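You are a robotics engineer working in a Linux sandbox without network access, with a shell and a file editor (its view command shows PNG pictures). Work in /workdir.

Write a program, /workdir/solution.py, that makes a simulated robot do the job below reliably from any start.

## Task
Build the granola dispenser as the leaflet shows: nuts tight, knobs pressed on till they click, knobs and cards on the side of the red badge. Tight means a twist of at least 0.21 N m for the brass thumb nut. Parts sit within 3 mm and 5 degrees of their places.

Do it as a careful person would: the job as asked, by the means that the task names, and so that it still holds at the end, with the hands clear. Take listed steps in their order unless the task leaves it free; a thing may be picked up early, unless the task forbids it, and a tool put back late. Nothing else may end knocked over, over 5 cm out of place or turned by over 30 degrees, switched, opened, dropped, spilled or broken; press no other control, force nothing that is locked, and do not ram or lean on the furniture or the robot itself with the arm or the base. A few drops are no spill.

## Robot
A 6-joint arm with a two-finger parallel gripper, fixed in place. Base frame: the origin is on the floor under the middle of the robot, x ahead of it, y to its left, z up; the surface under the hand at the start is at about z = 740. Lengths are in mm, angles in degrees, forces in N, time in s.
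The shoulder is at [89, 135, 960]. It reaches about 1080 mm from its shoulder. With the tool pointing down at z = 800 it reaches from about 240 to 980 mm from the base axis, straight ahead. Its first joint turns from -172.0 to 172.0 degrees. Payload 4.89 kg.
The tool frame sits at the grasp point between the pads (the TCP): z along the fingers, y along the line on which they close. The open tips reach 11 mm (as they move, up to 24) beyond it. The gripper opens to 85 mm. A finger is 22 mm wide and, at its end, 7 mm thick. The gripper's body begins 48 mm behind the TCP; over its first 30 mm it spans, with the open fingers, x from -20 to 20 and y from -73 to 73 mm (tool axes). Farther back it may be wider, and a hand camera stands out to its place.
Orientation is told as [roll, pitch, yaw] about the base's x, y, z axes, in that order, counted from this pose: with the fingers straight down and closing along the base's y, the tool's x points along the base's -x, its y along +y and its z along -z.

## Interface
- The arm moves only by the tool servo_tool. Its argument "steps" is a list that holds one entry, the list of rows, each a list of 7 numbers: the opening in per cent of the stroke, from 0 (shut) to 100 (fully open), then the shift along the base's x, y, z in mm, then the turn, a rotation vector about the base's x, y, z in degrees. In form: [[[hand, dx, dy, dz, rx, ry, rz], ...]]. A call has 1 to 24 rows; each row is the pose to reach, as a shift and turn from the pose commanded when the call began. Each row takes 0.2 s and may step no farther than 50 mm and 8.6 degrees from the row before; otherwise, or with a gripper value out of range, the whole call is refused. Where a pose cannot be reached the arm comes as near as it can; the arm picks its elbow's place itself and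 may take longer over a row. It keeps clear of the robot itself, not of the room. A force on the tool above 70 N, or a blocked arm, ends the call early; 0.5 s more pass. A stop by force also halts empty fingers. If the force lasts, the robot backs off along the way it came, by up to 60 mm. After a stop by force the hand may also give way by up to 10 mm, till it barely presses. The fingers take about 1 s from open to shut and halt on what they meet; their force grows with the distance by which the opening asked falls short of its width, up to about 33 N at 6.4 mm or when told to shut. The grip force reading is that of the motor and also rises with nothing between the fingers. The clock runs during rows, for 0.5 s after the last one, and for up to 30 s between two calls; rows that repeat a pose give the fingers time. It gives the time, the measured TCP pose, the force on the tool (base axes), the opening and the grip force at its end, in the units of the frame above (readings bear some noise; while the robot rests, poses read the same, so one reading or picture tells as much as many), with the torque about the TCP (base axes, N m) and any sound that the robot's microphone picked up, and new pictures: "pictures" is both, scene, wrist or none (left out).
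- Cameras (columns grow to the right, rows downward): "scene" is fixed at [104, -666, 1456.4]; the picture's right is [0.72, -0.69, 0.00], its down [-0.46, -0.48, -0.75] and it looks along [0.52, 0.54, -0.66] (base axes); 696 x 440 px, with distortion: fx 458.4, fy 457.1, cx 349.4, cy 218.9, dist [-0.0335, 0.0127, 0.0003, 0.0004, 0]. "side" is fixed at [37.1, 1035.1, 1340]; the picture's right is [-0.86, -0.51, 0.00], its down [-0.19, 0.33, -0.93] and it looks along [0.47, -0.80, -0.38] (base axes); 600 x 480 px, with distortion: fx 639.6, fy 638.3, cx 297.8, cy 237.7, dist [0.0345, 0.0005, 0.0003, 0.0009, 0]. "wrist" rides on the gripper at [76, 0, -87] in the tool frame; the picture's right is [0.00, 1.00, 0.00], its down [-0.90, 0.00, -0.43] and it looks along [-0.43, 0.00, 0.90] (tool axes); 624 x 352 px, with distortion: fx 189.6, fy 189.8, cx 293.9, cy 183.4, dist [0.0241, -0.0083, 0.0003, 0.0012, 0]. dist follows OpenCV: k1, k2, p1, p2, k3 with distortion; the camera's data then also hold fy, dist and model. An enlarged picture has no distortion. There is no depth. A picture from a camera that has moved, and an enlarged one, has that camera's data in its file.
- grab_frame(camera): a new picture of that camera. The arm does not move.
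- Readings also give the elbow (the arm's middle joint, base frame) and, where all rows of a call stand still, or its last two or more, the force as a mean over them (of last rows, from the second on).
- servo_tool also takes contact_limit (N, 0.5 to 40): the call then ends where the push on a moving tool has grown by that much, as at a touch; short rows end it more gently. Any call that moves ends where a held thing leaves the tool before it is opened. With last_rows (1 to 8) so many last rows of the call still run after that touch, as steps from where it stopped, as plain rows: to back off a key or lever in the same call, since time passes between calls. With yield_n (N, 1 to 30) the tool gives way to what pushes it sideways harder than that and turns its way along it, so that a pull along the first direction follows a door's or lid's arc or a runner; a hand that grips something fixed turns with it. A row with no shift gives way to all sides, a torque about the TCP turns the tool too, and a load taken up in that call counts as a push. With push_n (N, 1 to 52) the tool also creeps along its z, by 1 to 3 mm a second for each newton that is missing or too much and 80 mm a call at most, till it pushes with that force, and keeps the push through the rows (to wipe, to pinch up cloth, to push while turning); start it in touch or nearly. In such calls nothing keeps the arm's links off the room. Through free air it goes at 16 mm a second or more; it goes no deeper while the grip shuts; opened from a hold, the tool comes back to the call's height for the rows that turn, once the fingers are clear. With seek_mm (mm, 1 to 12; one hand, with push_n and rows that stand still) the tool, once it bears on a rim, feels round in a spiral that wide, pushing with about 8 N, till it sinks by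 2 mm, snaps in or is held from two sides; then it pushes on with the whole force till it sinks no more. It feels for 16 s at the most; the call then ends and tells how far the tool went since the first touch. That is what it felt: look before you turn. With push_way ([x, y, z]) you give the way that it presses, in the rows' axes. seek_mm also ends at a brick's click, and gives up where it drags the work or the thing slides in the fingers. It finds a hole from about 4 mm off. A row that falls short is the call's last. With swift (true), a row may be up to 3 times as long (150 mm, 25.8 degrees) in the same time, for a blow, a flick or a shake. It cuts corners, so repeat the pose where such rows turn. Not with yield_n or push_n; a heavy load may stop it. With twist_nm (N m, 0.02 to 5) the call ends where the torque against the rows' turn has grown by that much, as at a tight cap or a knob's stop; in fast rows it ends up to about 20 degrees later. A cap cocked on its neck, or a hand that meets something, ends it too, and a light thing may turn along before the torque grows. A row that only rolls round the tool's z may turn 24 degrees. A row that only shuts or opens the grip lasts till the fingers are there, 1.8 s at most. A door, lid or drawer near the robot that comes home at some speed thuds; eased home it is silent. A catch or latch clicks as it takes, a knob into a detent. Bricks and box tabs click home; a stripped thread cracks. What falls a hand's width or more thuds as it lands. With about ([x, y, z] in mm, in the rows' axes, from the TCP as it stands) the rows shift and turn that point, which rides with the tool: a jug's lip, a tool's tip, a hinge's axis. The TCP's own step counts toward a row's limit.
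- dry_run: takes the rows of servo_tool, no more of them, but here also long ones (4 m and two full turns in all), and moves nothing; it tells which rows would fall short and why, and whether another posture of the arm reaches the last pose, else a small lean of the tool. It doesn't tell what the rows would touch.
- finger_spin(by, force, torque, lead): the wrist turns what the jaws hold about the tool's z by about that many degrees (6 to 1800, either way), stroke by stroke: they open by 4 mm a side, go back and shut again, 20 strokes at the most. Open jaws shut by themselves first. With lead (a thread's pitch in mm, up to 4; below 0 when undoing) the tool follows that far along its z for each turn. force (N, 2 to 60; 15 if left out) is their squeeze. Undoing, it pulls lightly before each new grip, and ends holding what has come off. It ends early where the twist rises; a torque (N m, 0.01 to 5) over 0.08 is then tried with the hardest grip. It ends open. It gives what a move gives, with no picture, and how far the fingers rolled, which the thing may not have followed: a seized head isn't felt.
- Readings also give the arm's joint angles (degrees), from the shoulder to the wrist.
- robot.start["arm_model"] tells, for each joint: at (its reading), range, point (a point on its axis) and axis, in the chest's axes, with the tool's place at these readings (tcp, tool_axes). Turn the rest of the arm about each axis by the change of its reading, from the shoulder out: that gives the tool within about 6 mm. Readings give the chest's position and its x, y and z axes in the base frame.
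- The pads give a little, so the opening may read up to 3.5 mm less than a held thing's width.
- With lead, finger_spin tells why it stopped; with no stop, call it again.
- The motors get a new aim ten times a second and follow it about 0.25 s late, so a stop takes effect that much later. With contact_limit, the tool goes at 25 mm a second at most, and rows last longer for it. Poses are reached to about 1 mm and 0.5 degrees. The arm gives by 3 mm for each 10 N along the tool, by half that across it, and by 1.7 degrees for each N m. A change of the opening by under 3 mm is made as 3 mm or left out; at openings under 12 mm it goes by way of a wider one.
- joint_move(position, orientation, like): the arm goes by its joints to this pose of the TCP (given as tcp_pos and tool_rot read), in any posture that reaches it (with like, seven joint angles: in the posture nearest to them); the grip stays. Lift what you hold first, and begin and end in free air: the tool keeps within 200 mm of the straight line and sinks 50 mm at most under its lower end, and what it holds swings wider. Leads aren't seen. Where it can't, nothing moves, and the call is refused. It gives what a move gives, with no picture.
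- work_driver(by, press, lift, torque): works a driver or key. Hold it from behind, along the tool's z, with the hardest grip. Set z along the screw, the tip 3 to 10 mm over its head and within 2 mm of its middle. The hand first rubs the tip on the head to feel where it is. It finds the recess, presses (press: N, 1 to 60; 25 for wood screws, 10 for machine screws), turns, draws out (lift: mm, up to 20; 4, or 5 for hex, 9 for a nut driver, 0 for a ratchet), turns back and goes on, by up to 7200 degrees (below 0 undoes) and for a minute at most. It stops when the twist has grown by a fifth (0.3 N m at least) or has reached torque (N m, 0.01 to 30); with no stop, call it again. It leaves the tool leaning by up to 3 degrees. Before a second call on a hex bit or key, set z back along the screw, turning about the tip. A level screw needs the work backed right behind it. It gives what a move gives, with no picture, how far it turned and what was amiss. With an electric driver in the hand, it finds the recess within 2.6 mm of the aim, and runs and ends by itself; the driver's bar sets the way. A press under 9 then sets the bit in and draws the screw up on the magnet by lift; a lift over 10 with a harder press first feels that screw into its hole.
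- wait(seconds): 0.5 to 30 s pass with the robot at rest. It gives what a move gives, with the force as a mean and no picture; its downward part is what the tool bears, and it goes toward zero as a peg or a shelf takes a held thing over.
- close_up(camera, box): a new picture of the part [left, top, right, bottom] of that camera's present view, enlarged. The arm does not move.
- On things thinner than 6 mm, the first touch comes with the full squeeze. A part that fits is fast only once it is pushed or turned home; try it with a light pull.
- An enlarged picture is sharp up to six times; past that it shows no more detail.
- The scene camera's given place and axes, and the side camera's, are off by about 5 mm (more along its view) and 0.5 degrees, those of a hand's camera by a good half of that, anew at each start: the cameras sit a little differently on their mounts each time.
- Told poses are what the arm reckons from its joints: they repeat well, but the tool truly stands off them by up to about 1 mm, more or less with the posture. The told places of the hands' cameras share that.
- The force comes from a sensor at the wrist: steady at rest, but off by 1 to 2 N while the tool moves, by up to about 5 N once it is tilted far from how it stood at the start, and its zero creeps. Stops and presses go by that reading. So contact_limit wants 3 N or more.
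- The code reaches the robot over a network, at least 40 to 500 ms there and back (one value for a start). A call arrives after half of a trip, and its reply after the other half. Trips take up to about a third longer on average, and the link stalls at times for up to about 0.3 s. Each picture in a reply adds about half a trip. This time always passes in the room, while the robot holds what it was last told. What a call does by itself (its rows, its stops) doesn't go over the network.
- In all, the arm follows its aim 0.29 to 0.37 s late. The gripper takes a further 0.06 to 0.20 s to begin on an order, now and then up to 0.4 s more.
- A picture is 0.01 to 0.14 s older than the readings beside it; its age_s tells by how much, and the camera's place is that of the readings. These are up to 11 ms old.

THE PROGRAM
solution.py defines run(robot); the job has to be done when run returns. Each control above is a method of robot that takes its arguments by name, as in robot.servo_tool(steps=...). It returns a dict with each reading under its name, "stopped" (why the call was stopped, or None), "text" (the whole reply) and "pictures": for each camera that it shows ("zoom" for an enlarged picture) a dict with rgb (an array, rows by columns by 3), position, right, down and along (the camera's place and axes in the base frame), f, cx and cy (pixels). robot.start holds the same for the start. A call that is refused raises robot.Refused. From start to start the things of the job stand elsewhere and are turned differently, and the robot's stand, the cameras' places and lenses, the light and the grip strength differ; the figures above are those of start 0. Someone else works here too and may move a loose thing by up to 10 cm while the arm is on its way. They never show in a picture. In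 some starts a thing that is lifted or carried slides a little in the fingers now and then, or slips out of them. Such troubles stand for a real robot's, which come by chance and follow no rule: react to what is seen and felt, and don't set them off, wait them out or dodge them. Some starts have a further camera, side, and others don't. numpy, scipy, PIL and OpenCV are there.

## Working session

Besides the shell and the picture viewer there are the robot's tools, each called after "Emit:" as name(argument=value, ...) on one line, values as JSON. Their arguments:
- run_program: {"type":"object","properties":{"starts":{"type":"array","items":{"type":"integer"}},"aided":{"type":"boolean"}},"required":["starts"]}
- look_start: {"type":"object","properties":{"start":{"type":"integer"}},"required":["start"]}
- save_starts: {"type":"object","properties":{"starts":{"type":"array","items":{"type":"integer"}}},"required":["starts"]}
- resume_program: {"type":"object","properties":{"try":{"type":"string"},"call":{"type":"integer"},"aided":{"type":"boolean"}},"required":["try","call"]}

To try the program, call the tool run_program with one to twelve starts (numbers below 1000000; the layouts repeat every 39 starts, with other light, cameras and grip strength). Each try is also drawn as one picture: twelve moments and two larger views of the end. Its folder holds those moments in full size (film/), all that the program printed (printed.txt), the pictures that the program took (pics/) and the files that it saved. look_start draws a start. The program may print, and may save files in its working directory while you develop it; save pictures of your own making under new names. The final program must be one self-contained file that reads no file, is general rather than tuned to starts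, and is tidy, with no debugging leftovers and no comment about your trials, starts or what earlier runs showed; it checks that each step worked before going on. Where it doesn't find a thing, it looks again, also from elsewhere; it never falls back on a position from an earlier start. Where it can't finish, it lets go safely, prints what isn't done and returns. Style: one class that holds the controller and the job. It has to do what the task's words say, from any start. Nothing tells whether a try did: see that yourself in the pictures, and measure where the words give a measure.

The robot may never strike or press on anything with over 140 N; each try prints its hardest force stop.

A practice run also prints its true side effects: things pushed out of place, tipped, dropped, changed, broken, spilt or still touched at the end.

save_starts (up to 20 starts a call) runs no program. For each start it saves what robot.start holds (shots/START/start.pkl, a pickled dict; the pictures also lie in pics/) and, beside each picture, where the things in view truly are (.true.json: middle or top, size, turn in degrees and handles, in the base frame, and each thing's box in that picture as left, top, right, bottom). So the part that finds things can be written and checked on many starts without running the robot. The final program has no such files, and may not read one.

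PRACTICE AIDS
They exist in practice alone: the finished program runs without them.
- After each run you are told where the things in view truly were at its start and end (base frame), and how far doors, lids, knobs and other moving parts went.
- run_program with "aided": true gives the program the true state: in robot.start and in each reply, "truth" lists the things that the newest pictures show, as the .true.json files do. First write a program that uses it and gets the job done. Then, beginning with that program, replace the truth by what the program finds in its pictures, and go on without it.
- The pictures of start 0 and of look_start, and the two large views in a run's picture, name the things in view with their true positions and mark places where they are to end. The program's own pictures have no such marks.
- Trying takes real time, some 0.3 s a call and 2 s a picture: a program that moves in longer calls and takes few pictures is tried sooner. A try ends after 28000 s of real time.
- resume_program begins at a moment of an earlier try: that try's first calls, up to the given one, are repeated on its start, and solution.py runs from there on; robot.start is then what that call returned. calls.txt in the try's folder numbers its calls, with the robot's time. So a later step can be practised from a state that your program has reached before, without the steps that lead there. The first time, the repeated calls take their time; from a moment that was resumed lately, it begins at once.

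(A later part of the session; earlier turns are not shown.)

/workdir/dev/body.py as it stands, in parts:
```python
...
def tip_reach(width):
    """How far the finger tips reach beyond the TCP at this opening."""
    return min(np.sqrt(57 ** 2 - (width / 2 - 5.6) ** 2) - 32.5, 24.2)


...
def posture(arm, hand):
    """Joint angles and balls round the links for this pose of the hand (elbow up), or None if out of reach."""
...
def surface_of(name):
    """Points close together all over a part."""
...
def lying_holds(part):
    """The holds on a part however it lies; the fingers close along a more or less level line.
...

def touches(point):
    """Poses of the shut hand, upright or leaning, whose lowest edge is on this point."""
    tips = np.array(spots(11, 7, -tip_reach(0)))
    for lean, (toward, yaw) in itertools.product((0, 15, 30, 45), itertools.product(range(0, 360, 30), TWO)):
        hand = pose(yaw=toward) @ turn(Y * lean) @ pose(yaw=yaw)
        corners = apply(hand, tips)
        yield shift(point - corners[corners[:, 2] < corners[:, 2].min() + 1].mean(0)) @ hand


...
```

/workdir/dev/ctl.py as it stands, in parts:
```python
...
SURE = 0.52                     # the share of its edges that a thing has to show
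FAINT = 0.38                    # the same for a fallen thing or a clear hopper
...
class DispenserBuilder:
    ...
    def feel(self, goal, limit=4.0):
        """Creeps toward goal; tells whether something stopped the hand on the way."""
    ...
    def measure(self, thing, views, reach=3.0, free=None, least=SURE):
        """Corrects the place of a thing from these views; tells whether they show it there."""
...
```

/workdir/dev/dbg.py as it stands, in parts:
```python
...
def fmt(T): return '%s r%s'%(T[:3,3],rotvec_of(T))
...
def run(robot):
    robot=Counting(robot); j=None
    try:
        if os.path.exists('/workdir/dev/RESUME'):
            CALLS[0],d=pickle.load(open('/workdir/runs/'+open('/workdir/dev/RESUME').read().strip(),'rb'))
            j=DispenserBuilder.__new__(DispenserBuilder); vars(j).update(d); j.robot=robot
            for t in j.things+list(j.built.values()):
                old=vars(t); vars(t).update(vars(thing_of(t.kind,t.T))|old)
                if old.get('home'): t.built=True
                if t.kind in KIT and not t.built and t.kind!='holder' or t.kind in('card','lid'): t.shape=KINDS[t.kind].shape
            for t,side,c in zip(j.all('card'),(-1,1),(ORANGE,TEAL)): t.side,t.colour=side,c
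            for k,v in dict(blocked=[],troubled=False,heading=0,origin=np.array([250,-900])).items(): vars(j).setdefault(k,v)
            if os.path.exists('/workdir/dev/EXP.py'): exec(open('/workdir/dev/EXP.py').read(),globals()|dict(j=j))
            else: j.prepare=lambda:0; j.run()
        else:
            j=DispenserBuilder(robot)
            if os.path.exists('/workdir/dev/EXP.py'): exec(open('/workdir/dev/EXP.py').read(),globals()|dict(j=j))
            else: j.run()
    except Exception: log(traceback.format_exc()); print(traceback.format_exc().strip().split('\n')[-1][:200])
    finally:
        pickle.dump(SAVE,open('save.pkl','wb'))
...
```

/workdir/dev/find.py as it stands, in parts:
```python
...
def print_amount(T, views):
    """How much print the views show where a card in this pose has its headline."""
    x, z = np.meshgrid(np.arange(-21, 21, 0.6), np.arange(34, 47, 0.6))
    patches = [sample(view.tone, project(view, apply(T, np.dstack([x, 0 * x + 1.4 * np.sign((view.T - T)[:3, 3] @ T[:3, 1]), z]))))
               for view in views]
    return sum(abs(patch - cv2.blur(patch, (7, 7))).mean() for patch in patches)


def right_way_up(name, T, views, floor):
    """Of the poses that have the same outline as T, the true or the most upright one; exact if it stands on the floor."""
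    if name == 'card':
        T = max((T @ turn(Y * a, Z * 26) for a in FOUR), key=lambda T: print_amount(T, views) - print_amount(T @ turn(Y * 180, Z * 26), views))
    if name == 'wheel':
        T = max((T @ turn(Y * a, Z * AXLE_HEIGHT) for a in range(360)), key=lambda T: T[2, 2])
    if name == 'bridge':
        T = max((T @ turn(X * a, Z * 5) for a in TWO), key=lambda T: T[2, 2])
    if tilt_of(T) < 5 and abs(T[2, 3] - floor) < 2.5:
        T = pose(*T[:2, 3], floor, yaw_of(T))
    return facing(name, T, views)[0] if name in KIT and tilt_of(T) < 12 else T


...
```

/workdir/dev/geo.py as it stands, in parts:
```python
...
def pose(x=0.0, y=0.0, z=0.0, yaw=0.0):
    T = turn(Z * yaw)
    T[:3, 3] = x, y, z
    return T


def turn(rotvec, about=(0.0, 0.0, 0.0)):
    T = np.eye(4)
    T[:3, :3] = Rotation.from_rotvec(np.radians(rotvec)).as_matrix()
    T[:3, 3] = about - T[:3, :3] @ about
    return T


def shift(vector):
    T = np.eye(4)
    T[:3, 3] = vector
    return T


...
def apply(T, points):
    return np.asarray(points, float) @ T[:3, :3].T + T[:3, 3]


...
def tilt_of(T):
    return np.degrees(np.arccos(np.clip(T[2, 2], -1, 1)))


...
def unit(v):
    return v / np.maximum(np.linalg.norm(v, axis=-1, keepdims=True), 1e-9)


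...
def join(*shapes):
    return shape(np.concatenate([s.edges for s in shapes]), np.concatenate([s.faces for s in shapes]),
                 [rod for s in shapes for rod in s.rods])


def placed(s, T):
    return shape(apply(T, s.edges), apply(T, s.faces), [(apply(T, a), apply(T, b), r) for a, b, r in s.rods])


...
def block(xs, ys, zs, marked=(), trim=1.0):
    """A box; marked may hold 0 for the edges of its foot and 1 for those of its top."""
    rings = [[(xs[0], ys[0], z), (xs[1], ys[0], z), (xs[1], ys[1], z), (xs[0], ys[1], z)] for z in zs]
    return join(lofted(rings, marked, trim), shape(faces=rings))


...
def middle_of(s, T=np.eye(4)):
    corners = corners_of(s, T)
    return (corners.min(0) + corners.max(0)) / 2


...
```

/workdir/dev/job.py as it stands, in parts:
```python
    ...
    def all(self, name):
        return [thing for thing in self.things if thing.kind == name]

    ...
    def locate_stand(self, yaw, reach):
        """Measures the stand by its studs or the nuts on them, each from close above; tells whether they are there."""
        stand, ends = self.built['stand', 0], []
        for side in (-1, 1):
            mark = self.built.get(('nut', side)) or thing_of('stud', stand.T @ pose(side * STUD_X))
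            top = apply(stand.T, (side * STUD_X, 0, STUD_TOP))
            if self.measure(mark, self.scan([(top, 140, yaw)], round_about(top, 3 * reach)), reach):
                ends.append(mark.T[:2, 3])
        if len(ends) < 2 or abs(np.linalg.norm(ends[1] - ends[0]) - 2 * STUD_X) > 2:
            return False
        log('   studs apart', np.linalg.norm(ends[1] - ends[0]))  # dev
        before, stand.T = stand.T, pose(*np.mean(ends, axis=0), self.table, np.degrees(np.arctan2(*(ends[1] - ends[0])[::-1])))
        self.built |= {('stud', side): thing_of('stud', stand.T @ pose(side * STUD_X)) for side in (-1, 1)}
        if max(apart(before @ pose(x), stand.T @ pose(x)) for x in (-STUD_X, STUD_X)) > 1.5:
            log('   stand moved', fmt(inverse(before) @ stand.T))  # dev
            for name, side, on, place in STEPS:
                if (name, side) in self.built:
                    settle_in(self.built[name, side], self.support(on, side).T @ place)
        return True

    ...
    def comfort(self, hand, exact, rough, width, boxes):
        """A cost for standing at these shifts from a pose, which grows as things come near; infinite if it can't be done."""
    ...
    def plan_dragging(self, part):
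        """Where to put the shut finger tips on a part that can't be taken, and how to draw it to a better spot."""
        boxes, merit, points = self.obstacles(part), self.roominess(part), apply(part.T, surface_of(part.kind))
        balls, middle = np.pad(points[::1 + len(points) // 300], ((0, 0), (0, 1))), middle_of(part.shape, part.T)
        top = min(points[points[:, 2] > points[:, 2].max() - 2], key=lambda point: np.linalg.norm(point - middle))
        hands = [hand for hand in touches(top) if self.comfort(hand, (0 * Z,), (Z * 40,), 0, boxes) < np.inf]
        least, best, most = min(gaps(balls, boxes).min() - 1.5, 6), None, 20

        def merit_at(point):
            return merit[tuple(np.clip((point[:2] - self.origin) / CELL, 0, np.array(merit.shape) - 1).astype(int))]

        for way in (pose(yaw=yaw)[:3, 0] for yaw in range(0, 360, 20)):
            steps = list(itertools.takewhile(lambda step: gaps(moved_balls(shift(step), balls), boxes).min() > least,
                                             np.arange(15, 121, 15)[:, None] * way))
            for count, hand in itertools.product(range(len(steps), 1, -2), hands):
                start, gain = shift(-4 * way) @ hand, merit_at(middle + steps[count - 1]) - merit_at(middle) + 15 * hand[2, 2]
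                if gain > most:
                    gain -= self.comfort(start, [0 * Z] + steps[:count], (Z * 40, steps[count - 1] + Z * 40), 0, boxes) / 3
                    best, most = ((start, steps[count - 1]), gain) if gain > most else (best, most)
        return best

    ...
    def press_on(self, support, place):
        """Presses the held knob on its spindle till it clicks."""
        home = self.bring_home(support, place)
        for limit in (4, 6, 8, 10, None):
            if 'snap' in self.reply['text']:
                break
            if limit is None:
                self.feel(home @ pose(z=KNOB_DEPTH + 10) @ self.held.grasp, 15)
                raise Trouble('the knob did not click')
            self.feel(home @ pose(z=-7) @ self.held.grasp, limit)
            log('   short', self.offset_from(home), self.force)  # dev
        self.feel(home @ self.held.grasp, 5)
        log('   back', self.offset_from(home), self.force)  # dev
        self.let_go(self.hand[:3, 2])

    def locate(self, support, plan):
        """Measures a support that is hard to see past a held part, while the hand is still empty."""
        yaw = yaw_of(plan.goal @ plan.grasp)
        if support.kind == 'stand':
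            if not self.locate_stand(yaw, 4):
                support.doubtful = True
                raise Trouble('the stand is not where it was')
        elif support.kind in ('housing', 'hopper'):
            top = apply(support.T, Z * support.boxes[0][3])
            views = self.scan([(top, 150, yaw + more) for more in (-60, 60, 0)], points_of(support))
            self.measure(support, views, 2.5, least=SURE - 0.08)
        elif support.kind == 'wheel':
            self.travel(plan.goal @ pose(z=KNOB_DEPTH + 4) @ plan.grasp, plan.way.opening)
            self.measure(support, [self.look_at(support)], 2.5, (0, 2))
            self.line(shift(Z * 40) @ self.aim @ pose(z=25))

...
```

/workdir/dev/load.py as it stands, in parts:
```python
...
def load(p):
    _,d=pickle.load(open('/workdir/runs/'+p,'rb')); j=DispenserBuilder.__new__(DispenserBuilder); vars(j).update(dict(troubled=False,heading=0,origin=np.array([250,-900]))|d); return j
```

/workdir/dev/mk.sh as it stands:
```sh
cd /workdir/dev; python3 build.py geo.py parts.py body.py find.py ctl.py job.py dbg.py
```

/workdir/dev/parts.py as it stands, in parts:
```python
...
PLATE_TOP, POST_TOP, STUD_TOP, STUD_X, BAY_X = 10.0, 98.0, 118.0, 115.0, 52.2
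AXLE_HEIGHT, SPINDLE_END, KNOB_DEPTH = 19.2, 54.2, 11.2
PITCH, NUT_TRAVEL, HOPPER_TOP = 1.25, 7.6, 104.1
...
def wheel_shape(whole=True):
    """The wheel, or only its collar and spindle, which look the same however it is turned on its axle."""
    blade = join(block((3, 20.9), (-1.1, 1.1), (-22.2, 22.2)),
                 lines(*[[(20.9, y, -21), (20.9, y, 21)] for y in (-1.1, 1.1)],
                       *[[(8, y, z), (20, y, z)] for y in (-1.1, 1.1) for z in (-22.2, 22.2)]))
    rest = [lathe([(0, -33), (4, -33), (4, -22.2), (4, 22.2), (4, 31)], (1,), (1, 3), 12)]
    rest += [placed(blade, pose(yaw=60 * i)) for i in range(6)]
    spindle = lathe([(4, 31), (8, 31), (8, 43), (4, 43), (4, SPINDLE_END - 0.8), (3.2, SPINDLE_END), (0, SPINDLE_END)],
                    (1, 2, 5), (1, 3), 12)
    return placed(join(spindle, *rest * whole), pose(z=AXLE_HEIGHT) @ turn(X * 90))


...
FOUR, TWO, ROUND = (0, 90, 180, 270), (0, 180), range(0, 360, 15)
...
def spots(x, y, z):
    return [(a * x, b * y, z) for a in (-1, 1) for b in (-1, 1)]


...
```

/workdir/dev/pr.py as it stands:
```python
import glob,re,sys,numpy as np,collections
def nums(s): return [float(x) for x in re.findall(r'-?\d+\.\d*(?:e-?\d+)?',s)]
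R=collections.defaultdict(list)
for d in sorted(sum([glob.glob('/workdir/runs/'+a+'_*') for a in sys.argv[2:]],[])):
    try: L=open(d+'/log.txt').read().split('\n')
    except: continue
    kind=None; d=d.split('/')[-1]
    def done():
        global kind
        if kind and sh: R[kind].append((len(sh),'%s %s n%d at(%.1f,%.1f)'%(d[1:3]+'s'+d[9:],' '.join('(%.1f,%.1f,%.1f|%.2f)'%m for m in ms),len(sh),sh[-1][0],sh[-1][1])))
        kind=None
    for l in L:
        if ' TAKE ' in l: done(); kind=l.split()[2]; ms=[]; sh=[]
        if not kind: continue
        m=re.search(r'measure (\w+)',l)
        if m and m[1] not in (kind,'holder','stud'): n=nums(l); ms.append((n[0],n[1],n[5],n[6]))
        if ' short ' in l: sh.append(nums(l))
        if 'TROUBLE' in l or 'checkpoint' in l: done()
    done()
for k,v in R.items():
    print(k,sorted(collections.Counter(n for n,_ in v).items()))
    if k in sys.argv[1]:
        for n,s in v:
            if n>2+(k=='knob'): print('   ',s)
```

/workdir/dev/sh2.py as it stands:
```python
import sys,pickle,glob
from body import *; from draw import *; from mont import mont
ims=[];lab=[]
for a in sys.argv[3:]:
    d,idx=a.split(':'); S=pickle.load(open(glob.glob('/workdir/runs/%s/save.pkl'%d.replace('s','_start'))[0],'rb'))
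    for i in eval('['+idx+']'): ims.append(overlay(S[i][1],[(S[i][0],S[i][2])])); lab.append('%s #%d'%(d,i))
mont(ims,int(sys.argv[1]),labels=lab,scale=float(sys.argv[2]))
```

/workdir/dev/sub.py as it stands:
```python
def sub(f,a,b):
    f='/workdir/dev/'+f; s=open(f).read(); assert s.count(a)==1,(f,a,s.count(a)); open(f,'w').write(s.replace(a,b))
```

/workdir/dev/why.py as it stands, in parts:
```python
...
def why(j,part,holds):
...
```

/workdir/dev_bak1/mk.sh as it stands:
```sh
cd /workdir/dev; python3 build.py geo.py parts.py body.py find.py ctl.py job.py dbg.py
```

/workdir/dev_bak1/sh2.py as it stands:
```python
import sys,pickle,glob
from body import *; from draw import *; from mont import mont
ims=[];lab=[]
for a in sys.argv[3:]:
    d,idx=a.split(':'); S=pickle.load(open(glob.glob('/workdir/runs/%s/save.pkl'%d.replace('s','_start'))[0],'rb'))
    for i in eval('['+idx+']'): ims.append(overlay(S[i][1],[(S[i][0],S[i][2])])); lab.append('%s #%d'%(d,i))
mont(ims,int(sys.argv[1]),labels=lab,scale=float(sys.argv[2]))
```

```bash
cd /workdir/dev; awk '/checkpoint card -1/,/checkpoint card 1/' ../runs/049_start38/log.txt | grep -vE 'in hand|sighting' | cut -c1-170; echo; awk '/checkpoint knob -1/,/checkpoint hopper -1/' ../runs/049_start30/log.txt | grep -vE 'in hand|sighting|grasp off' | cut -c1-150
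```

```text
 579 checkpoint card -1
 586    measure hopper moved [ 0.5  -0.32  0.  ] r[ 0.    0.   -0.09] 0.56 #203
 586 TAKE card [ 654.54 -432.23  744.72] r[  0.     0.   -77.81] lean 0 -> 0 to tilt 0 [795.09  -1.61] cost 2.2  width 3 t 1630.9
 588    measure holder moved [-0.03  0.8   0.  ] r[0.   0.   0.08] 0.87 #204
 591    measure holder moved [-0.12  0.09  0.  ] r[ 0.   0.  -0.1] 0.85 #205
 594    grip 2.9 27.0 [-0.3  0.3  0.7]
 595    measure card moved [0.   0.86 0.  ] r[0. 0. 0.] 0.81 #206
 595    grasp off plan [ 0.11 -0.35  0.38] r[ 0.04 -0.13 -0.02]
 597    stop stopped in row 5: the held thing left the tool; the commanded pose is now the measured one [-0.4  0.3  0.4]
 600 TROUBLE the card slipped out of the fingers
 600 look for card [ 655.7  -431.72  813.82] r[ -0.01   0.01 -77.82]
 620    confirm card 4 [ 655.47 -433.4   744.15] r[ -0.06   0.91 102.11] #208
 622    measure nut moved [-0.31 -0.6   0.  ] r[0. 0. 0.] 0.74 #209
 624    measure nut moved [-0.15 -0.11  0.  ] r[0. 0. 0.] 0.76 #210
 624    studs apart 230.25855775564102
 624 DRAG card [ 655.72 -439.37  820.38] r[  0.   0. -60.] [-20.84 118.18   0.  ]
 626    stop touch [-0.2  0.3  1.1]
 627    dragged [ 634.8 -321.9  820.7] r[ -0.2   -0.13 -59.8 ] [ 0.1 -1.3  3.7]
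 628 look for card [ 634.97 -315.34  796.14] r[ 139.37 -112.64    0.08]
 640    neighbour holder 0.05
 648    confirm holder 4 [ 675.56 -424.1   737.9 ] r[  3.33   3.88 -72.11] #211
 657    confirm holder 4 [ 655.59 -312.05  739.55] r[ -0.14   0.27 -79.38] #212
 666    confirm card 4 [ 634.05 -315.33  744.71] r[ -1.16   0.1  -79.1 ] #213
 666 DRAG card [ 635.86 -312.76  820.91] r[  0.   0. -30.] [  20.84 -118.18    0.  ]
 668    stop touch [-0.1  0.   1.4]
 669    dragged [ 656.9 -430.5  820.7] r[  0.12   0.07 -30.  ] [-0.6  1.9  3.9]
 670 look for card [ 655.77 -432.37  796.7 ] r[-114.56 -138.72    1.68]
 682    neighbour holder 0.05
 690    confirm holder 4 [ 653.29 -310.69  740.16] r[  3.13  -4.18 -71.43] #214
 699    confirm holder 4 [ 676.69 -426.2   739.09] r[  0.05   0.28 -78.27] #215
 708    confirm card 4 [ 655.96 -431.73  744.59] r[ -0.13   0.41 101.51] #216
 708 DRAG card [ 657.68 -432.74  820.77] r[  0.   0. -60.] [-20.84 118.18   0.  ]
 710    stop touch [-0.3 -0.1  1.2]
 711    dragged [ 637.  -314.8  820.6] r[  0.   0. -60.] [ 0.  -1.7  4.3]
 712 look for card [ 635.41 -313.47  796.59] r[ 139.12 -113.65    0.18]
 724    neighbour holder 0.05
 732    confirm holder 4 [ 677.8  -426.65  738.67] r[ -2.54  -0.05 -75.43] #217
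 741    confirm holder 4 [ 655.81 -310.53  739.61] r[ -0.35   0.19 -78.62] #218
 750    confirm card 4 [ 635.02 -313.19  744.28] r[  0.09  -0.13 101.3 ] #219
 750 DRAG card [ 636.15 -311.44  820.48] r[  0.   0. -30.] [  20.84 -118.18    0.  ]
 752    stop touch [-0.5  0.2  1.3]
 753    dragged [ 657.2 -428.6  820.7] r[  0.1   -0.03 -30.  ] [-0.8  2.9  5.9]
 754 look for card [ 656.06 -430.48  796.28] r[-139.1   114.06    0.12]
 766    neighbour holder 0.05
 774    confirm holder 4 [ 652.46 -311.35  740.65] r[  0.96   0.69 -79.89] #220
 783    confirm holder 4 [ 675.86 -420.27  739.69] r[ -0.02   0.17 -77.23] #221
 792    confirm card 4 [ 657.32 -425.09  796.64] r[ 137.54 -110.39   -3.07] #222
 798    measure hopper moved [-0.25 -0.01  0.  ] r[0.   0.   0.01] 0.56 #223
 798 TAKE card [ 649.95 -400.43  770.38] r[ 79.3  -59.12  75.83] lean 30 -> 59 to tilt 0 [794.78  -2.03] cost 32.9  width 3 t 2214.1
 800    measure card moved [-0.01 -0.42  3.49] r[0.14 0.01 0.  ] 0.84 #224
 803    measure card moved [ 0.03  0.13 -2.94] r[0.01 0.   0.  ] 0.91 #225
 806    grip 2.9 26.6 [-0.7  0.6  2.7]
 807    measure card moved [ 0.03 -0.32 -0.66] r[0.33 0.02 0.  ] 0.92 #226
 807    grasp off plan [ 0.58 -0.57  0.09] r[ 0.15  0.1  -0.32]
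 817    short [-0.26  0.39  1.67] [-0.39  0.31  3.1 ]
 821    measure card moved [ 4.39 -0.14  0.  ] r[0.   0.   0.32] 0.85 #228
 821 checkpoint card 1

 317 checkpoint knob -1
 320    measure wheel moved [-0.11  0.    1.03] r[0. 0. 0.] 0.67 #112
 321 TAKE knob [578.15 330.08 739.38] r[0. 0. 0.] lean 45 -> 45 to tilt 90 [801.69  53.78] cost 5.2  width 34.5 t 896.1
 323    measure knob moved [0.11 2.12 0.  ] r[0. 0. 0.] 0.86 #113
 326    measure knob moved [0.1  0.01 0.  ] r[0. 0. 0.] 0.89 #114
 329    grip 33.1 33.9 [ 1.4 -1.4  0.9]
 330    measure knob moved [0.01 1.   0.  ] r[0. 0. 0.] 0.88 #115
 339    stop touch [0.8 1.  1. ] heard: snap
 339    short [ 0.12 -0.04 -5.15] [-0.5 -0.1 -0.4]
 340    back [-0.03 -0.14 -0.77] [1.4 0.5 0.1]
 343 checkpoint knob 1
 345    measure wheel moved [-0.02 -0.    1.32] r[0. 0. 0.] 0.69 #129
 346 TAKE knob [ 667.29 -426.74  739.38] r[0. 0. 0.] lean 45 -> 45 to tilt 90 [800.84 -51.35] cost 6.2  width 34.5 t 941.9
 349    measure knob moved [ 1.09 -0.31  0.  ] r[0. 0. 0.] 0.86 #130
 352    measure knob moved [-0.05 -0.47  0.  ] r[0. 0. 0.] 0.78 #131
 355    grip 33.1 33.7 [1.  0.3 2.4]
 356    measure knob moved [ 0.85 -0.06  0.  ] r[0. 0. 0.] 0.77 #132
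 366    stop touch [-0.2  0.9  1.4] heard: snap
 366    short [ 0.16 -0.31 -5.39] [-0.73 -0.27  0.6 ]
 367    back [-0.02 -0.09  0.01] [1.9 0.7 0.7]
 370 checkpoint seal -1
 376    measure housing moved [0.59 1.74 0.  ] r[0.   0.   0.18] 0.4 #142
 376 TAKE seal [791.02 379.98 739.38] r[ 0.    0.   17.07] lean 0 -> 0 to tilt 0 [844.31  53.33] cost 0.1  width 58 t 1001.8
 378    measure seal moved [0.75 0.4  0.  ] r[0. 0. 0.] 0.91 #143
 381    measure seal moved [0.22 0.21 0.  ] r[ 0.  0. -0.] 0.89 #144
 384    grip 52.4 3.2 [-0.2 -0.2  4. ]
 385    measure seal moved [-0.03  1.15  0.  ] r[0.   0.   0.25] 0.85 #145
 394    stop touch [0.1 0.  0.2]
 394    short [ 0.56 -0.13  3.5 ] [-0.9  0.5 -0.5]
 397    stop touch [ 0.5 -0.5  0.2]
 397    short [0.72 0.17 3.2 ] [ 0.4 -0.2 -0.1]
 400    stop touch [ 1.1 -0.5 -0.1]
 400    short [0.96 1.06 1.01] [0.7 0.8 0.1]
 404    measure seal moved [-0.51  0.9   0.  ] r[0.   0.   0.27] 0.86 #151
 404 checkpoint seal 1
 410    measure housing moved [0.18 1.44 0.  ] r[0.   0.   0.05] 0.38 #152
 410 TAKE seal [ 801.91 -482.48  739.38] r[ 0.    0.   86.85] lean 0 -> 0 to tilt 0 [843.09 -51.49] cost 1.3  width 58 t 1056.9
 412    measure seal moved [ 0.38 -0.66  0.  ] r[ 0.    0.   -0.03] 0.92 #153
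 415    measure seal moved [-0.14 -0.62  0.  ] r[0.   0.   0.06] 0.91 #154
 418    grip 52.4 3.1 [0.3 0.1 2.4]
 419    measure seal moved [-0.23 -0.74  0.  ] r[0.   0.   0.33] 0.88 #155
 428    stop touch [-0.2  0.   1. ]
 428    short [-0.3   0.05  3.41] [ 0.5 -0.5 -0.6]
 431    stop touch [-0.1  0.   1.2]
 431    short [ 0.9  -0.21  3.2 ] [0.7  0.29 0.5 ]
 434    stop touch [ 0.4 -0.1  0.1]
 434    short [0.2  0.59 1.9 ] [-0.1 -0.2  0. ]
 437    stop touch [ 0.7 -0.5  1.4]
 437    short [-1.11  1.01  1.2 ] [-0.4  0.5  1.1]
 441    measure seal moved [-0.42  2.36  0.  ] r[ 0.    0.   -1.47] 0.46 #161
 441 TROUBLE the seal is not seen in its place
 441 look for seal [843.09 -51.49 908.58] r[  0.     0.   -89.53]
 461    confirm seal 4 [842.29 -52.12 913.77] r[-0.11  7.38  0.34] #162
 463    measure nut moved [ 0.03 -1.06  0.  ] r[0. 0. 0.] 0.82 #163
 465    measure nut moved [ 0.16 -1.08  0.  ] r[0. 0. 0.] 0.84 #164
 465    studs apart 230.16977053491732
 465    stand moved [-0.05 -1.64  0.  ] r[0.   0.   0.01]
 471    measure housing moved [ 3.81 -3.68  0.  ] r[0.   0.   1.59] 0.35 #165
 471 TAKE seal [842.29 -52.12 913.77] r[-0.11  7.38  0.34] lean 7 -> 0 to tilt 0 [844.08 -51.75] cost 0.5  width 58 t 1159.0
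 473    measure seal moved [ 0.24  0.27 -0.  ] r[ 0.   -0.    0.11] 0.85 #166
 476    measure seal moved [-0.1   0.13  0.  ] r[-0.    0.   -0.03] 0.86 #167
 479    grip 50.4 3.6 [ 0.6 -0.5  3.8]
 480    measure seal moved [-0.17  1.22 -0.  ] r[-0.    0.   -0.04] 0.8 #168
 489    stop touch [-0.2 -0.7  1.4]
 489    short [0.27 0.24 1.54] [-0.9 -0.4  0.2]
 493    measure seal moved [-0.66  0.96  0.  ] r[0.   0.   0.36] 0.84 #174
 493 checkpoint hopper -1
```

```bash
cd /workdir/dev && awk '/checkpoint chute 1/,0' ../runs/049_start31/log.txt | grep -vE 'in hand|sighting' | cut -c1-170; ls ../runs/049_start38/film
```

```text
 224 checkpoint chute 1
 224 TAKE chute [ 961.45 -292.52  739.36] r[ 0.    0.   21.87] lean 15 -> 15 to tilt 0 [745.07 -53.01] cost 12.7  width 58 t 717.5
 226    measure chute moved [0.88 0.5  0.  ] r[ 0.    0.   -0.06] 0.82 #61
 229    measure chute moved [-0.17 -0.07  0.  ] r[ 0.    0.   -0.03] 0.73 #62
 232    grip 58.1 27.5 [-0.8  1.5  0.5]
 233    measure chute moved [0.68 0.19 0.  ] r[-0.   -0.   -0.06] 0.68 #63
 233    grasp off plan [-0.6  -0.12  0.66] r[ 0.2  -0.22 -0.28]
 236    stop stopped in row 7: the held thing left the tool; the commanded pose is now the measured one [-0.8  1.2 -0.7] heard: thud
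 239 TROUBLE the chute slipped out of the fingers
 239 look for chute [ 957.19 -289.77  899.46] r[-0.22 -0.19 21.67]
 259    confirm chute 4 [977.94 -56.09 765.75] r[  24.24 -104.02 -126.54] #65
 266    confirm chute 3 [1111.14 -328.88  775.9 ] r[169.39  60.85   0.12] #66
 268    measure nut moved [ 0.06 -0.11  0.  ] r[0. 0. 0.] 0.85 #67
 270    measure nut moved [-0.25 -0.01  0.  ] r[0. 0. 0.] 0.9 #68
 270    studs apart 229.95173408698994
00_0s.png
01_54s.png
02_105s.png
03_177s.png
04_264s.png
05_436s.png
06_847s.png
07_1228s.png
08_1440s.png
09_1775s.png
10_2075s.png
11_2471s.png
```

```bash
cd /workdir/dev && for s in 29 32 33 34 35 36 37 38; do echo -n "$s: "; grep -B1 '   back' ../runs/049_start$s/log.txt | grep -v '^--' | sed 's/\[/ /g;s/\]/ /g' | awk '{printf "%s ", $5} END{print ""}'; done; python3 pr.py housing 049 | cut -c1-200 | tail -12; python3 sh2.py 2 0.8 049s30:142,152,161,165
```

```text
29: -2.36 -0.06 -1.67 0.15 
32: -1.21 -0.23 -1.21 0.09 
33: -1.86 -0.62 -1.88 -0.48 
34: -3.64 0.56 -3.85 0.15 
35: -3.27 -0.27 -4.04 0.52 
36: -3.78 -0.78 -4.97 -0.12 
37: -2.38 -0.18 -2.88 -0.39 
38: -3.79 0.3 -3.28 -0.56 
catcher [(1, 10)]
bridge [(1, 8), (3, 1), (5, 1)]
nut [(1, 20)]
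chute [(1, 17), (2, 1), (16, 1)]
housing [(1, 18)]
wheel [(1, 18)]
knob [(1, 18)]
seal [(1, 15), (2, 2), (3, 1), (4, 1)]
hopper [(1, 18)]
card [(1, 16), (3, 2)]
lid [(1, 18)]
```

View /tmp/a.png

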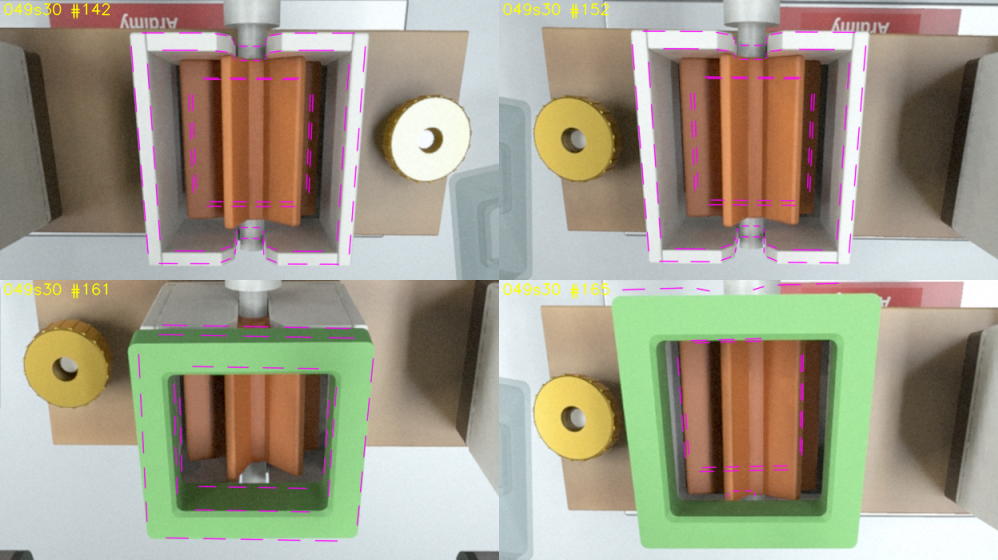

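```bash
cd /workdir/dev && python3 - <<'E'
from sub import sub
sub('parts.py','''    return placed(join(spindle, *rest * whole), pose(z=AXLE_HEIGHT) @ turn(X * 90))''','''    return placed(join(spindle, *(rest if whole else [block((-21, 21), (-5, -4), (-22, 22))])), pose(z=AXLE_HEIGHT) @ turn(X * 90))''')
sub('parts.py','''"""The wheel, or only its collar and spindle, which look the same however it is turned on its axle."""''','''"""The wheel, or only what is the same however it is turned on its axle: collar, spindle and what the blades hide."""''')
sub('job.py','''            self.measure(support, views, 2.5, least=SURE - 0.08)''','''            self.measure(support, views, 2.5, least=FAINT)''')
sub('job.py','''        self.feel(home @ self.held.grasp, 5)
''','''        self.feel(shift(home[:3, 2] * WHEEL_PLAY / 2) @ self.aim, 5)
        self.shaken = True
''')
sub('job.py','''"""Presses the held knob on its spindle till it clicks."""''','''"""Presses the held knob on its spindle till it clicks, and draws the wheel back to the middle of its play."""''')
sub('parts.py','AXLE_HEIGHT, SPINDLE_END, KNOB_DEPTH = 19.2, 54.2, 11.2','AXLE_HEIGHT, SPINDLE_END, KNOB_DEPTH, WHEEL_PLAY = 19.2, 54.2, 11.2, 4.4')
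sub('job.py','for x in (-STUD_X, STUD_X)) > 1.5:','for x in (-STUD_X, STUD_X)) > 1.2:')
sub('find.py','''    if name == 'card':
        T = max((T @ turn(Y * a, Z * 26) for a in FOUR), key=lambda T: print_amount(T, views) - print_amount(T @ turn(Y * 180, Z * 26), views))
''','''    if name == 'card':          # on its edge it can only have slid back into a slot
        T = max((T @ turn(Y * a, Z * 26) for a in FOUR), key=lambda T: T[2, 2] if abs(T[2, 1]) < 0.2 else
                print_amount(T, views) - print_amount(T @ turn(Y * 180, Z * 26), views))
''')
sub('body.py','''def touches(point):
    """Poses of the shut hand, upright or leaning, whose lowest edge is on this point."""
    tips = np.array(spots(11, 7, -tip_reach(0)))
    for lean, (toward, yaw) in itertools.product((0, 15, 30, 45), itertools.product(range(0, 360, 30), TWO)):
        hand = pose(yaw=toward) @ turn(Y * lean) @ pose(yaw=yaw)
''','''def touches(arm, point):
    """Poses of the shut hand, upright or leaning, whose lowest edge is on this point."""
    tips, inward = np.array(spots(11, 7, -tip_reach(0))), np.degrees(np.arctan2(*(arm.root - point)[1::-1]))
    for lean, toward, yaw in itertools.product((0, 15, 30, 45, 60, 68), range(0, 360, 30), TWO):
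        hand = pose(yaw=inward + toward) @ turn(Y * lean) @ pose(yaw=yaw)
''')
sub('job.py','''        top = min(points[points[:, 2] > points[:, 2].max() - 2], key=lambda point: np.linalg.norm(point - middle))
        hands = [hand for hand in touches(top) if self.comfort(hand, (0 * Z,), (Z * 40,), 0, boxes) < np.inf]
''','''        for near in (middle, middle + 20 * unit(self.arm.root - middle)):
            top = min(points[points[:, 2] > points[:, 2].max() - 2], key=lambda point: np.linalg.norm(point - near))
            hands = [hand for hand in touches(self.arm, top) if self.comfort(hand, (0 * Z,), (Z * 40,), 0, boxes) < np.inf]
            if hands:
                break
''')
for f in ('job.py','ctl.py','dbg.py','load.py'):
    s=open(f).read(); open(f,'w').write(s.replace('troubled','shaken'))
E
sh mk.sh; cat > f2.py <<'E'
from why import *
j=load('049_start31/ck_tr239.pkl'); p=[t for t in j.all('chute') if t.doubtful][0]; p.doubtful=False; p.T=shift([1111.14,-328.88,775.9])@turn(np.array([169.39,60.85,0.12]))
print(why(j,p,lying_holds(p))); t=time.time(); pl=j.plan_dragging(p); print(pl and (fmt(pl[0]),tilt_of(pl[0]),pl[1],posture(j.arm,shift(-Z*0)@pl[0]).joints),time.time()-t)
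E
python3 f2.py; echo 049_start31/ck_tr239.pkl > RESUME
```

```text
Counter({(58, 'reach0'): 324})
None 0.16415095329284668
```

```bash
cd /workdir/dev && cat >> f2.py <<'E'
print(j.arm.root,j.arm.upper,j.arm.fore,j.arm.hand,j.arm.wrist,j.arm.aside,j.arm.limits.tolist())
pts=apply(p.T,surface_of('chute')); m=middle_of(p.shape,p.T); near=m+20*unit(j.arm.root-m)
top=min(pts[pts[:,2]>pts[:,2].max()-2],key=lambda q:np.linalg.norm(q-near)); print(top,np.linalg.norm((top-j.arm.root)[:2]))
for lean in (45,60,68,75,80):
  for tw in (0,-8,8):
    inward=np.degrees(np.arctan2(*(j.arm.root - top)[1::-1]))
    H=pose(yaw=inward+tw)@turn(Y*lean); H=shift(top+H[:3,2]*24)@H
    b=next((b for b in range(-60,200,2) if posture(j.arm,shift(unit((j.arm.root-top)*(1,1,0))*b)@H)),None)
    print(lean,tw,b,end=' | ')
E
python3 f2.py
```

```text
Counter({(58, 'reach0'): 324})
None 0.16207051277160645
[ 60.    0.  959.9] 424.97466740593194 392.00506357264584 242.06231999999997 100.02906 133.9404 [[-170.0, 170.0], [-95.0, 112.0], [2.0, 164.0], [-66.0, 273.0], [-170.0, 170.0], [-175.0, 175.0]]
[1091.19 -323.56  775.87] 1080.7622013168427
45 0 None | 45 -8 None | 45 8 4 | 60 0 None | 60 -8 None | 60 8 18 | 68 0 None | 68 -8 None | 68 8 None | 75 0 None | 75 -8 None | 75 8 None | 80 0 None | 80 -8 None | 80 8 None | 
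```

```bash
cd /workdir/dev && rm -f RESUME; python3 - <<'E'
from sub import sub
sub('body.py','(0, 15, 30, 45, 60, 68), range(0, 360, 30), TWO)','(0, 15, 30, 45, 60), range(10, 360, 30), TWO)')
sub('job.py','''        for near in (middle, middle + 20 * unit(self.arm.root - middle)):
            top = min(points[points[:, 2] > points[:, 2].max() - 2], key=lambda point: np.linalg.norm(point - near))
            hands = [hand for hand in touches(self.arm, top) if self.comfort(hand, (0 * Z,), (Z * 40,), 0, boxes) < np.inf]
            if hands:
                break
''','''        near = middle + 8 * unit(self.arm.root - middle)
        top = min(points[points[:, 2] > points[:, 2].max() - 2], key=lambda point: np.linalg.norm(point - near))
        hands = [hand for hand in touches(self.arm, top) if self.comfort(hand, (0 * Z,), (Z * 40,), 0, boxes) < np.inf]
''')
E
sh mk.sh; python3 an.py 049 260 | cut -c1-330; for s in 33 37 38 36; do grep -B4 'could not be picked' ../runs/049_start$s/log.txt | cut -c1-140; echo; done
```

```text
049_start29 calls 581 The dispenser is built. | seal-1@369 housing 0.47#142; seal1@397 housing 0.42#152
049_start30 calls 654 The dispenser is built. | seal-1@376 housing 0.40#142; seal-1 probes3; seal1@410 housing 0.38#152; seal1@441 seal 0.46#161; 
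   seal1@441 seal is not seen in its place; s30@461 seal(844,-52,922)t7 0.67/0.96/7.9#162; seal1@471 housing 0.35#165; seal1 probes5; @631 take lid 35>35 t0 c23
049_start31 calls 270 Not done: right chute, left housing, rig | nut-1@128 hand 0.27#26; 
   nut1@153 nut slipped out of the fingers; s280@165 nut(596,292,749)t2 0.68/0.75/6.9; s30@173 nut(596,292,748)t3 0.77/0.94/13.6#35; 
   chute1@239 chute slipped out of the fingers; s280@251 chute(963,-37,773)t78 0.50/0.45/10.6; s30@25
049_start32 calls 751 The dispenser is built. | bridge0 probes3; @239 take hopper 0>0 t0 c2; @258 take housing 35>35 t0 c23; @315 take wheel 15>15 t0 c25; seal-1@399 housing 0.47#152; @421 take hopper 0>0 t0 c2; seal1@447 housing 0.49#168; @447 take seal 45>45 t0 c32; seal1@462 hand 0.17#173; seal1@462 hand
049_start33 calls 717 The dispenser is built. | 
   knob-1@334 knob slipped out of the fingers; s280@346 knob(651,396,751)t1 0.59/0.98/10.3; s30@354 knob(651,397,749)t0 0.78/1.00/20.0#113; seal1@445 housing 0.47#152; 
   hopper1@505 hopper slipped out of the fingers; s280@517 hopper(869,-138,795)t54 0.45/0.
049_start34 calls 596 The dispenser is built. | bridge0 probes5; seal-1@384 housing 0.43#142; seal1@413 housing 0.40#152
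049_start35 calls 628 The dispenser is built. | chute-1@223 hand 0.31#53; chute-1 probes16; seal-1@417 housing 0.46#151; seal-1@430 hand 0.23#156; seal1@445 housing 0.43#163
049_start36 calls 615 The dispenser is built. | nut-1@121 nut 0.12#31; 
   nut-1@123 nut could not be picked up; s280@135 nut(614,238,748)t3 0.54/0.73/4.4; s30@143 nut(615,238,748)t3 0.78/0.84/13.3#32; seal-1@402 housing 0.45#147; seal1@430 housing 0.43#161; hopper1@491 hand 0.40#197; hopper1@491 hand 0.41#
049_start37 calls 751 The dispenser is built. | catcher0@71 catcher 0.26#3; 
   catcher0@73 catcher could not be picked up; s280@85 catcher(514,-205,750)t0 0.70/0.89/32.1; s30@93 catcher(514,-204,750)t0 0.82/0.98/52.3#4; 
   chute1@232 chute slipped out of the fingers; s280@244 chute(614,-428,759)t177 0.49/
049_start38 calls 909 The dispenser is built. | 
   bridge0@107 bridge slipped out of the fingers; s280@119 bridge(713,-72,744)t0 0.57/0.80/28.0; s30@127 bridge(713,-71,745)t1 0.79/0.85/64.0#17; bridge0@136 bridge 0.20#21; 
   bridge0@138 bridge could not be picked up; s280@150 bridge(633,-20,751)t179 0.50/
 546    in hand [-0.2   0.05  0.07] r[ 0.   -0.22  0.12] 0.53 #192
 548    stop touch [0.4 1.8 0.9]
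 551 TAKE hopper [608.52 289.93 739.78] r[  0.     0.   -89.87] lean 0 -> 0 to tilt 0 [746.81 -51.84] cost 0.6 PARK width 3 t 1556.0
 553    measure hopper moved [-0.55  0.6   0.  ] r[ 0.   0.  -0.2] 0.57 #193
 553 TROUBLE the hopper could not be picked up

  66    studs apart 230.60974883522255
  66 TAKE catcher [ 525.3  -176.92  740.46] r[ 0.    0.   87.45] lean 0 -> 0 to tilt 0 [ 746.17 -151.02] cost 5.4  width 58 t 139.6
  68    measure catcher moved [ 0.46 -0.32  0.  ] r[0.   0.   0.04] 0.92 #2
  71    measure catcher moved [-5.65  5.5   0.  ] r[ 0.    0.   -1.66] 0.26 #3
  73 TROUBLE the catcher could not be picked up
--
 256    studs apart 230.4987011333816
 256 TAKE chute [ 613.19 -429.56  776.1 ] r[-138.85 -112.06   -3.07] lean 15 -> 57 to tilt 105 [ 556.49 -298.61] cost 85.2 PARK width 58 t 8
 259    measure chute moved [0.68 0.24 0.03] r[ 0.    0.   -0.05] 0.48 #66
 262    measure chute moved [-0.95 -0.15 -0.04] r[-0.01 -0.    0.3 ] 0.37 #67
 264 TROUBLE the chute could not be picked up

 131    studs apart 230.1200122844905
 131 TAKE bridge [712.59 -71.49 739.72] r[ 0.    0.   92.13] lean 0 -> 0 to tilt 0 [844.98 -49.71] cost 2.9  width 72 t 291.7
 133    measure bridge moved [ 0.5  -0.39  0.  ] r[ 0.    0.   -0.02] 0.84 #20
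 136    measure bridge moved [3.16 2.89 0.  ] r[ 0.   0.  -0.4] 0.2 #21
 138 TROUBLE the bridge could not be picked up

 116 checkpoint nut -1
 116 TAKE nut [559.   261.46 739.23] r[0. 0. 0.] lean 0 -> 0 to tilt 0 [796.33  15.2 ] cost 0.7  width 28 t 222.3
 118    measure nut moved [0.69 0.88 0.  ] r[0. 0. 0.] 0.72 #30
 121    measure nut moved [-0.92  3.04  0.  ] r[0. 0. 0.] 0.12 #31
 123 TROUBLE the nut could not be picked up
```

```bash
cd /workdir/dev && awk '/checkpoint chute -1/,/checkpoint chute 1/' ../runs/049_start35/log.txt | grep -v 'stop touch' | cut -c1-110 | awk 'NR<22 || /in hand|measure/' | head -48; awk '$1>=551 && $1<=600' ../runs/049_start33/log.txt | grep -v 'in hand' | cut -c1-140 | head
```

```text
 166 checkpoint chute -1
 166 TAKE chute [734.75 132.49 739.8 ] r[ 0.    0.   19.83] lean 0 -> 0 to tilt 0 [846.4    1.54] cost 2.0  wi
 168    measure chute moved [0.9  1.01 0.  ] r[0.   0.   0.03] 0.89 #40
 171    measure chute moved [-0.02 -0.17  0.  ] r[0.   0.   0.02] 0.84 #41
 174    grip 58.1 24.5 [-0.6 -0.7  1.1]
 175    measure chute moved [-0.23  0.59  0.  ] r[0.   0.   0.34] 0.77 #42
 175    grasp off plan [ 0.42 -0.96  0.03] r[-0.01  0.04 -0.41]
 175    in hand [-0.38  0.02  0.53] r[0.   0.08 0.02] 0.8 #43
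 180    in hand [ 0.   -0.05  0.  ] r[-0.    0.   -0.17] 0.66 #44
 180    in hand [ 0.06 -0.07 -0.37] r[-0.    0.08 -0.24] 0.68 #45
 180    in hand [ 0.03  0.   -0.34] r[0.   0.03 0.  ] 0.68 #46
 180    in hand [ 0.04 -0.07 -0.03] r[ 0.    0.04 -0.24] 0.68 #47
 180    in hand [ 0.04  0.   -0.36] r[-0.    0.   -0.14] 0.68 #48
 180    in hand [ 0.04 -0.07 -0.03] r[ 0.    0.08 -0.1 ] 0.68 #49
 180    measure bridge moved [-0.03 -0.33  0.  ] r[ 0.    0.   -0.05] 0.79 #50
 183    in hand [0.   0.02 0.  ] r[-0.   -0.   -0.08] 0.83 #51
 183    in hand [ 0.04  0.02 -0.07] r[ 0.   -0.07 -0.08] 0.84 #52
 185    short [-0.3  -0.02  5.9 ] [-0.  -0.2  0.9]
 188    short [0.37 0.08 5.6 ] [1.5 0.7 0.8]
 190    short [0.4  0.21 5.9 ] [1.6 1.  1.2]
 192    short [0.57 0.66 5.5 ] [ 0.2 -0.2  0.7]
 223    in hand [0.   1.35 0.  ] r[ 0.   -0.    0.31] 0.31 #53
 223    in hand [ 0.18 -0.04 -5.14] r[ 0.01 -0.85 -0.29] 0.65 #54
 223    in hand [ 0.06  0.   -5.  ] r[ 0.   -0.83  0.  ] 0.64 #55
 223    in hand [ 0.07 -0.06 -0.06] r[ 0.    0.06 -0.27] 0.65 #56
 223    in hand [ 0.08  0.   -4.85] r[ 0.   0.  -0.2] 0.63 #57
 223    in hand [-0.06 -0.06 -0.21] r[-0.   -0.82 -0.02] 0.65 #58
 223    measure bridge moved [ 0.02 -0.05  0.  ] r[ 0.    0.   -0.02] 0.77 #59
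 226    in hand [0.   0.14 0.  ] r[ 0.   -0.    0.12] 0.74 #60
 226    in hand [0.01 0.15 0.46] r[0.   0.32 0.1 ] 0.81 #61
 232    measure chute moved [-0.33 -0.73  0.  ] r[0.   0.   0.13] 0.86 #62
 551 TAKE hopper [608.52 289.93 739.78] r[  0.     0.   -89.87] lean 0 -> 0 to tilt 0 [746.81 -51.84] cost 0.6 PARK width 3 t 1556.0
 553    measure hopper moved [-0.55  0.6   0.  ] r[ 0.   0.  -0.2] 0.57 #193
 553 TROUBLE the hopper could not be picked up
 553 look for hopper [609.12 290.48 739.78] r[ 0.    0.   -0.07]
 565    sighting hopper 280 range(0, 16, 4) [605.13 290.51 791.7 ] tilt 0 share 0.48 colour 0.90 merit 40.2
 565    sighting hopper 280 range(0, 16, 4) [806.9  491.36 807.79] tilt 5 share 0.29 colour 1.00 merit -4.9
 565    sighting hopper 280 range(0, 16, 4) [605.15 263.54 793.04] tilt 2 share 0.25 colour 0.91 merit -8.7
 574    sighting hopper 30 range(0, 28, 4) [612.97 290.39 792.3 ] tilt 0 share 0.52 colour 0.99 merit 50.1
 574    confirm hopper 4 [609.21 290.27 740.22] r[-0.1   0.05 89.99] #194
 576    measure nut moved [ 0.13 -0.3   0.  ] r[0. 0. 0.] 0.76 #195
```

```bash
cd /workdir/dev && echo "dict(card=0.5,hopper=0.3,lid=0.3,wheel=0.4,knob=0.15,seal=0.2,housing=0.2,catcher=0.3,bridge=0.3,chute=0.15,nut=0.15)" > DROP; ls RESUME EXP.py 2>/dev/null; sh mk.sh
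```

```text
(no output)
```

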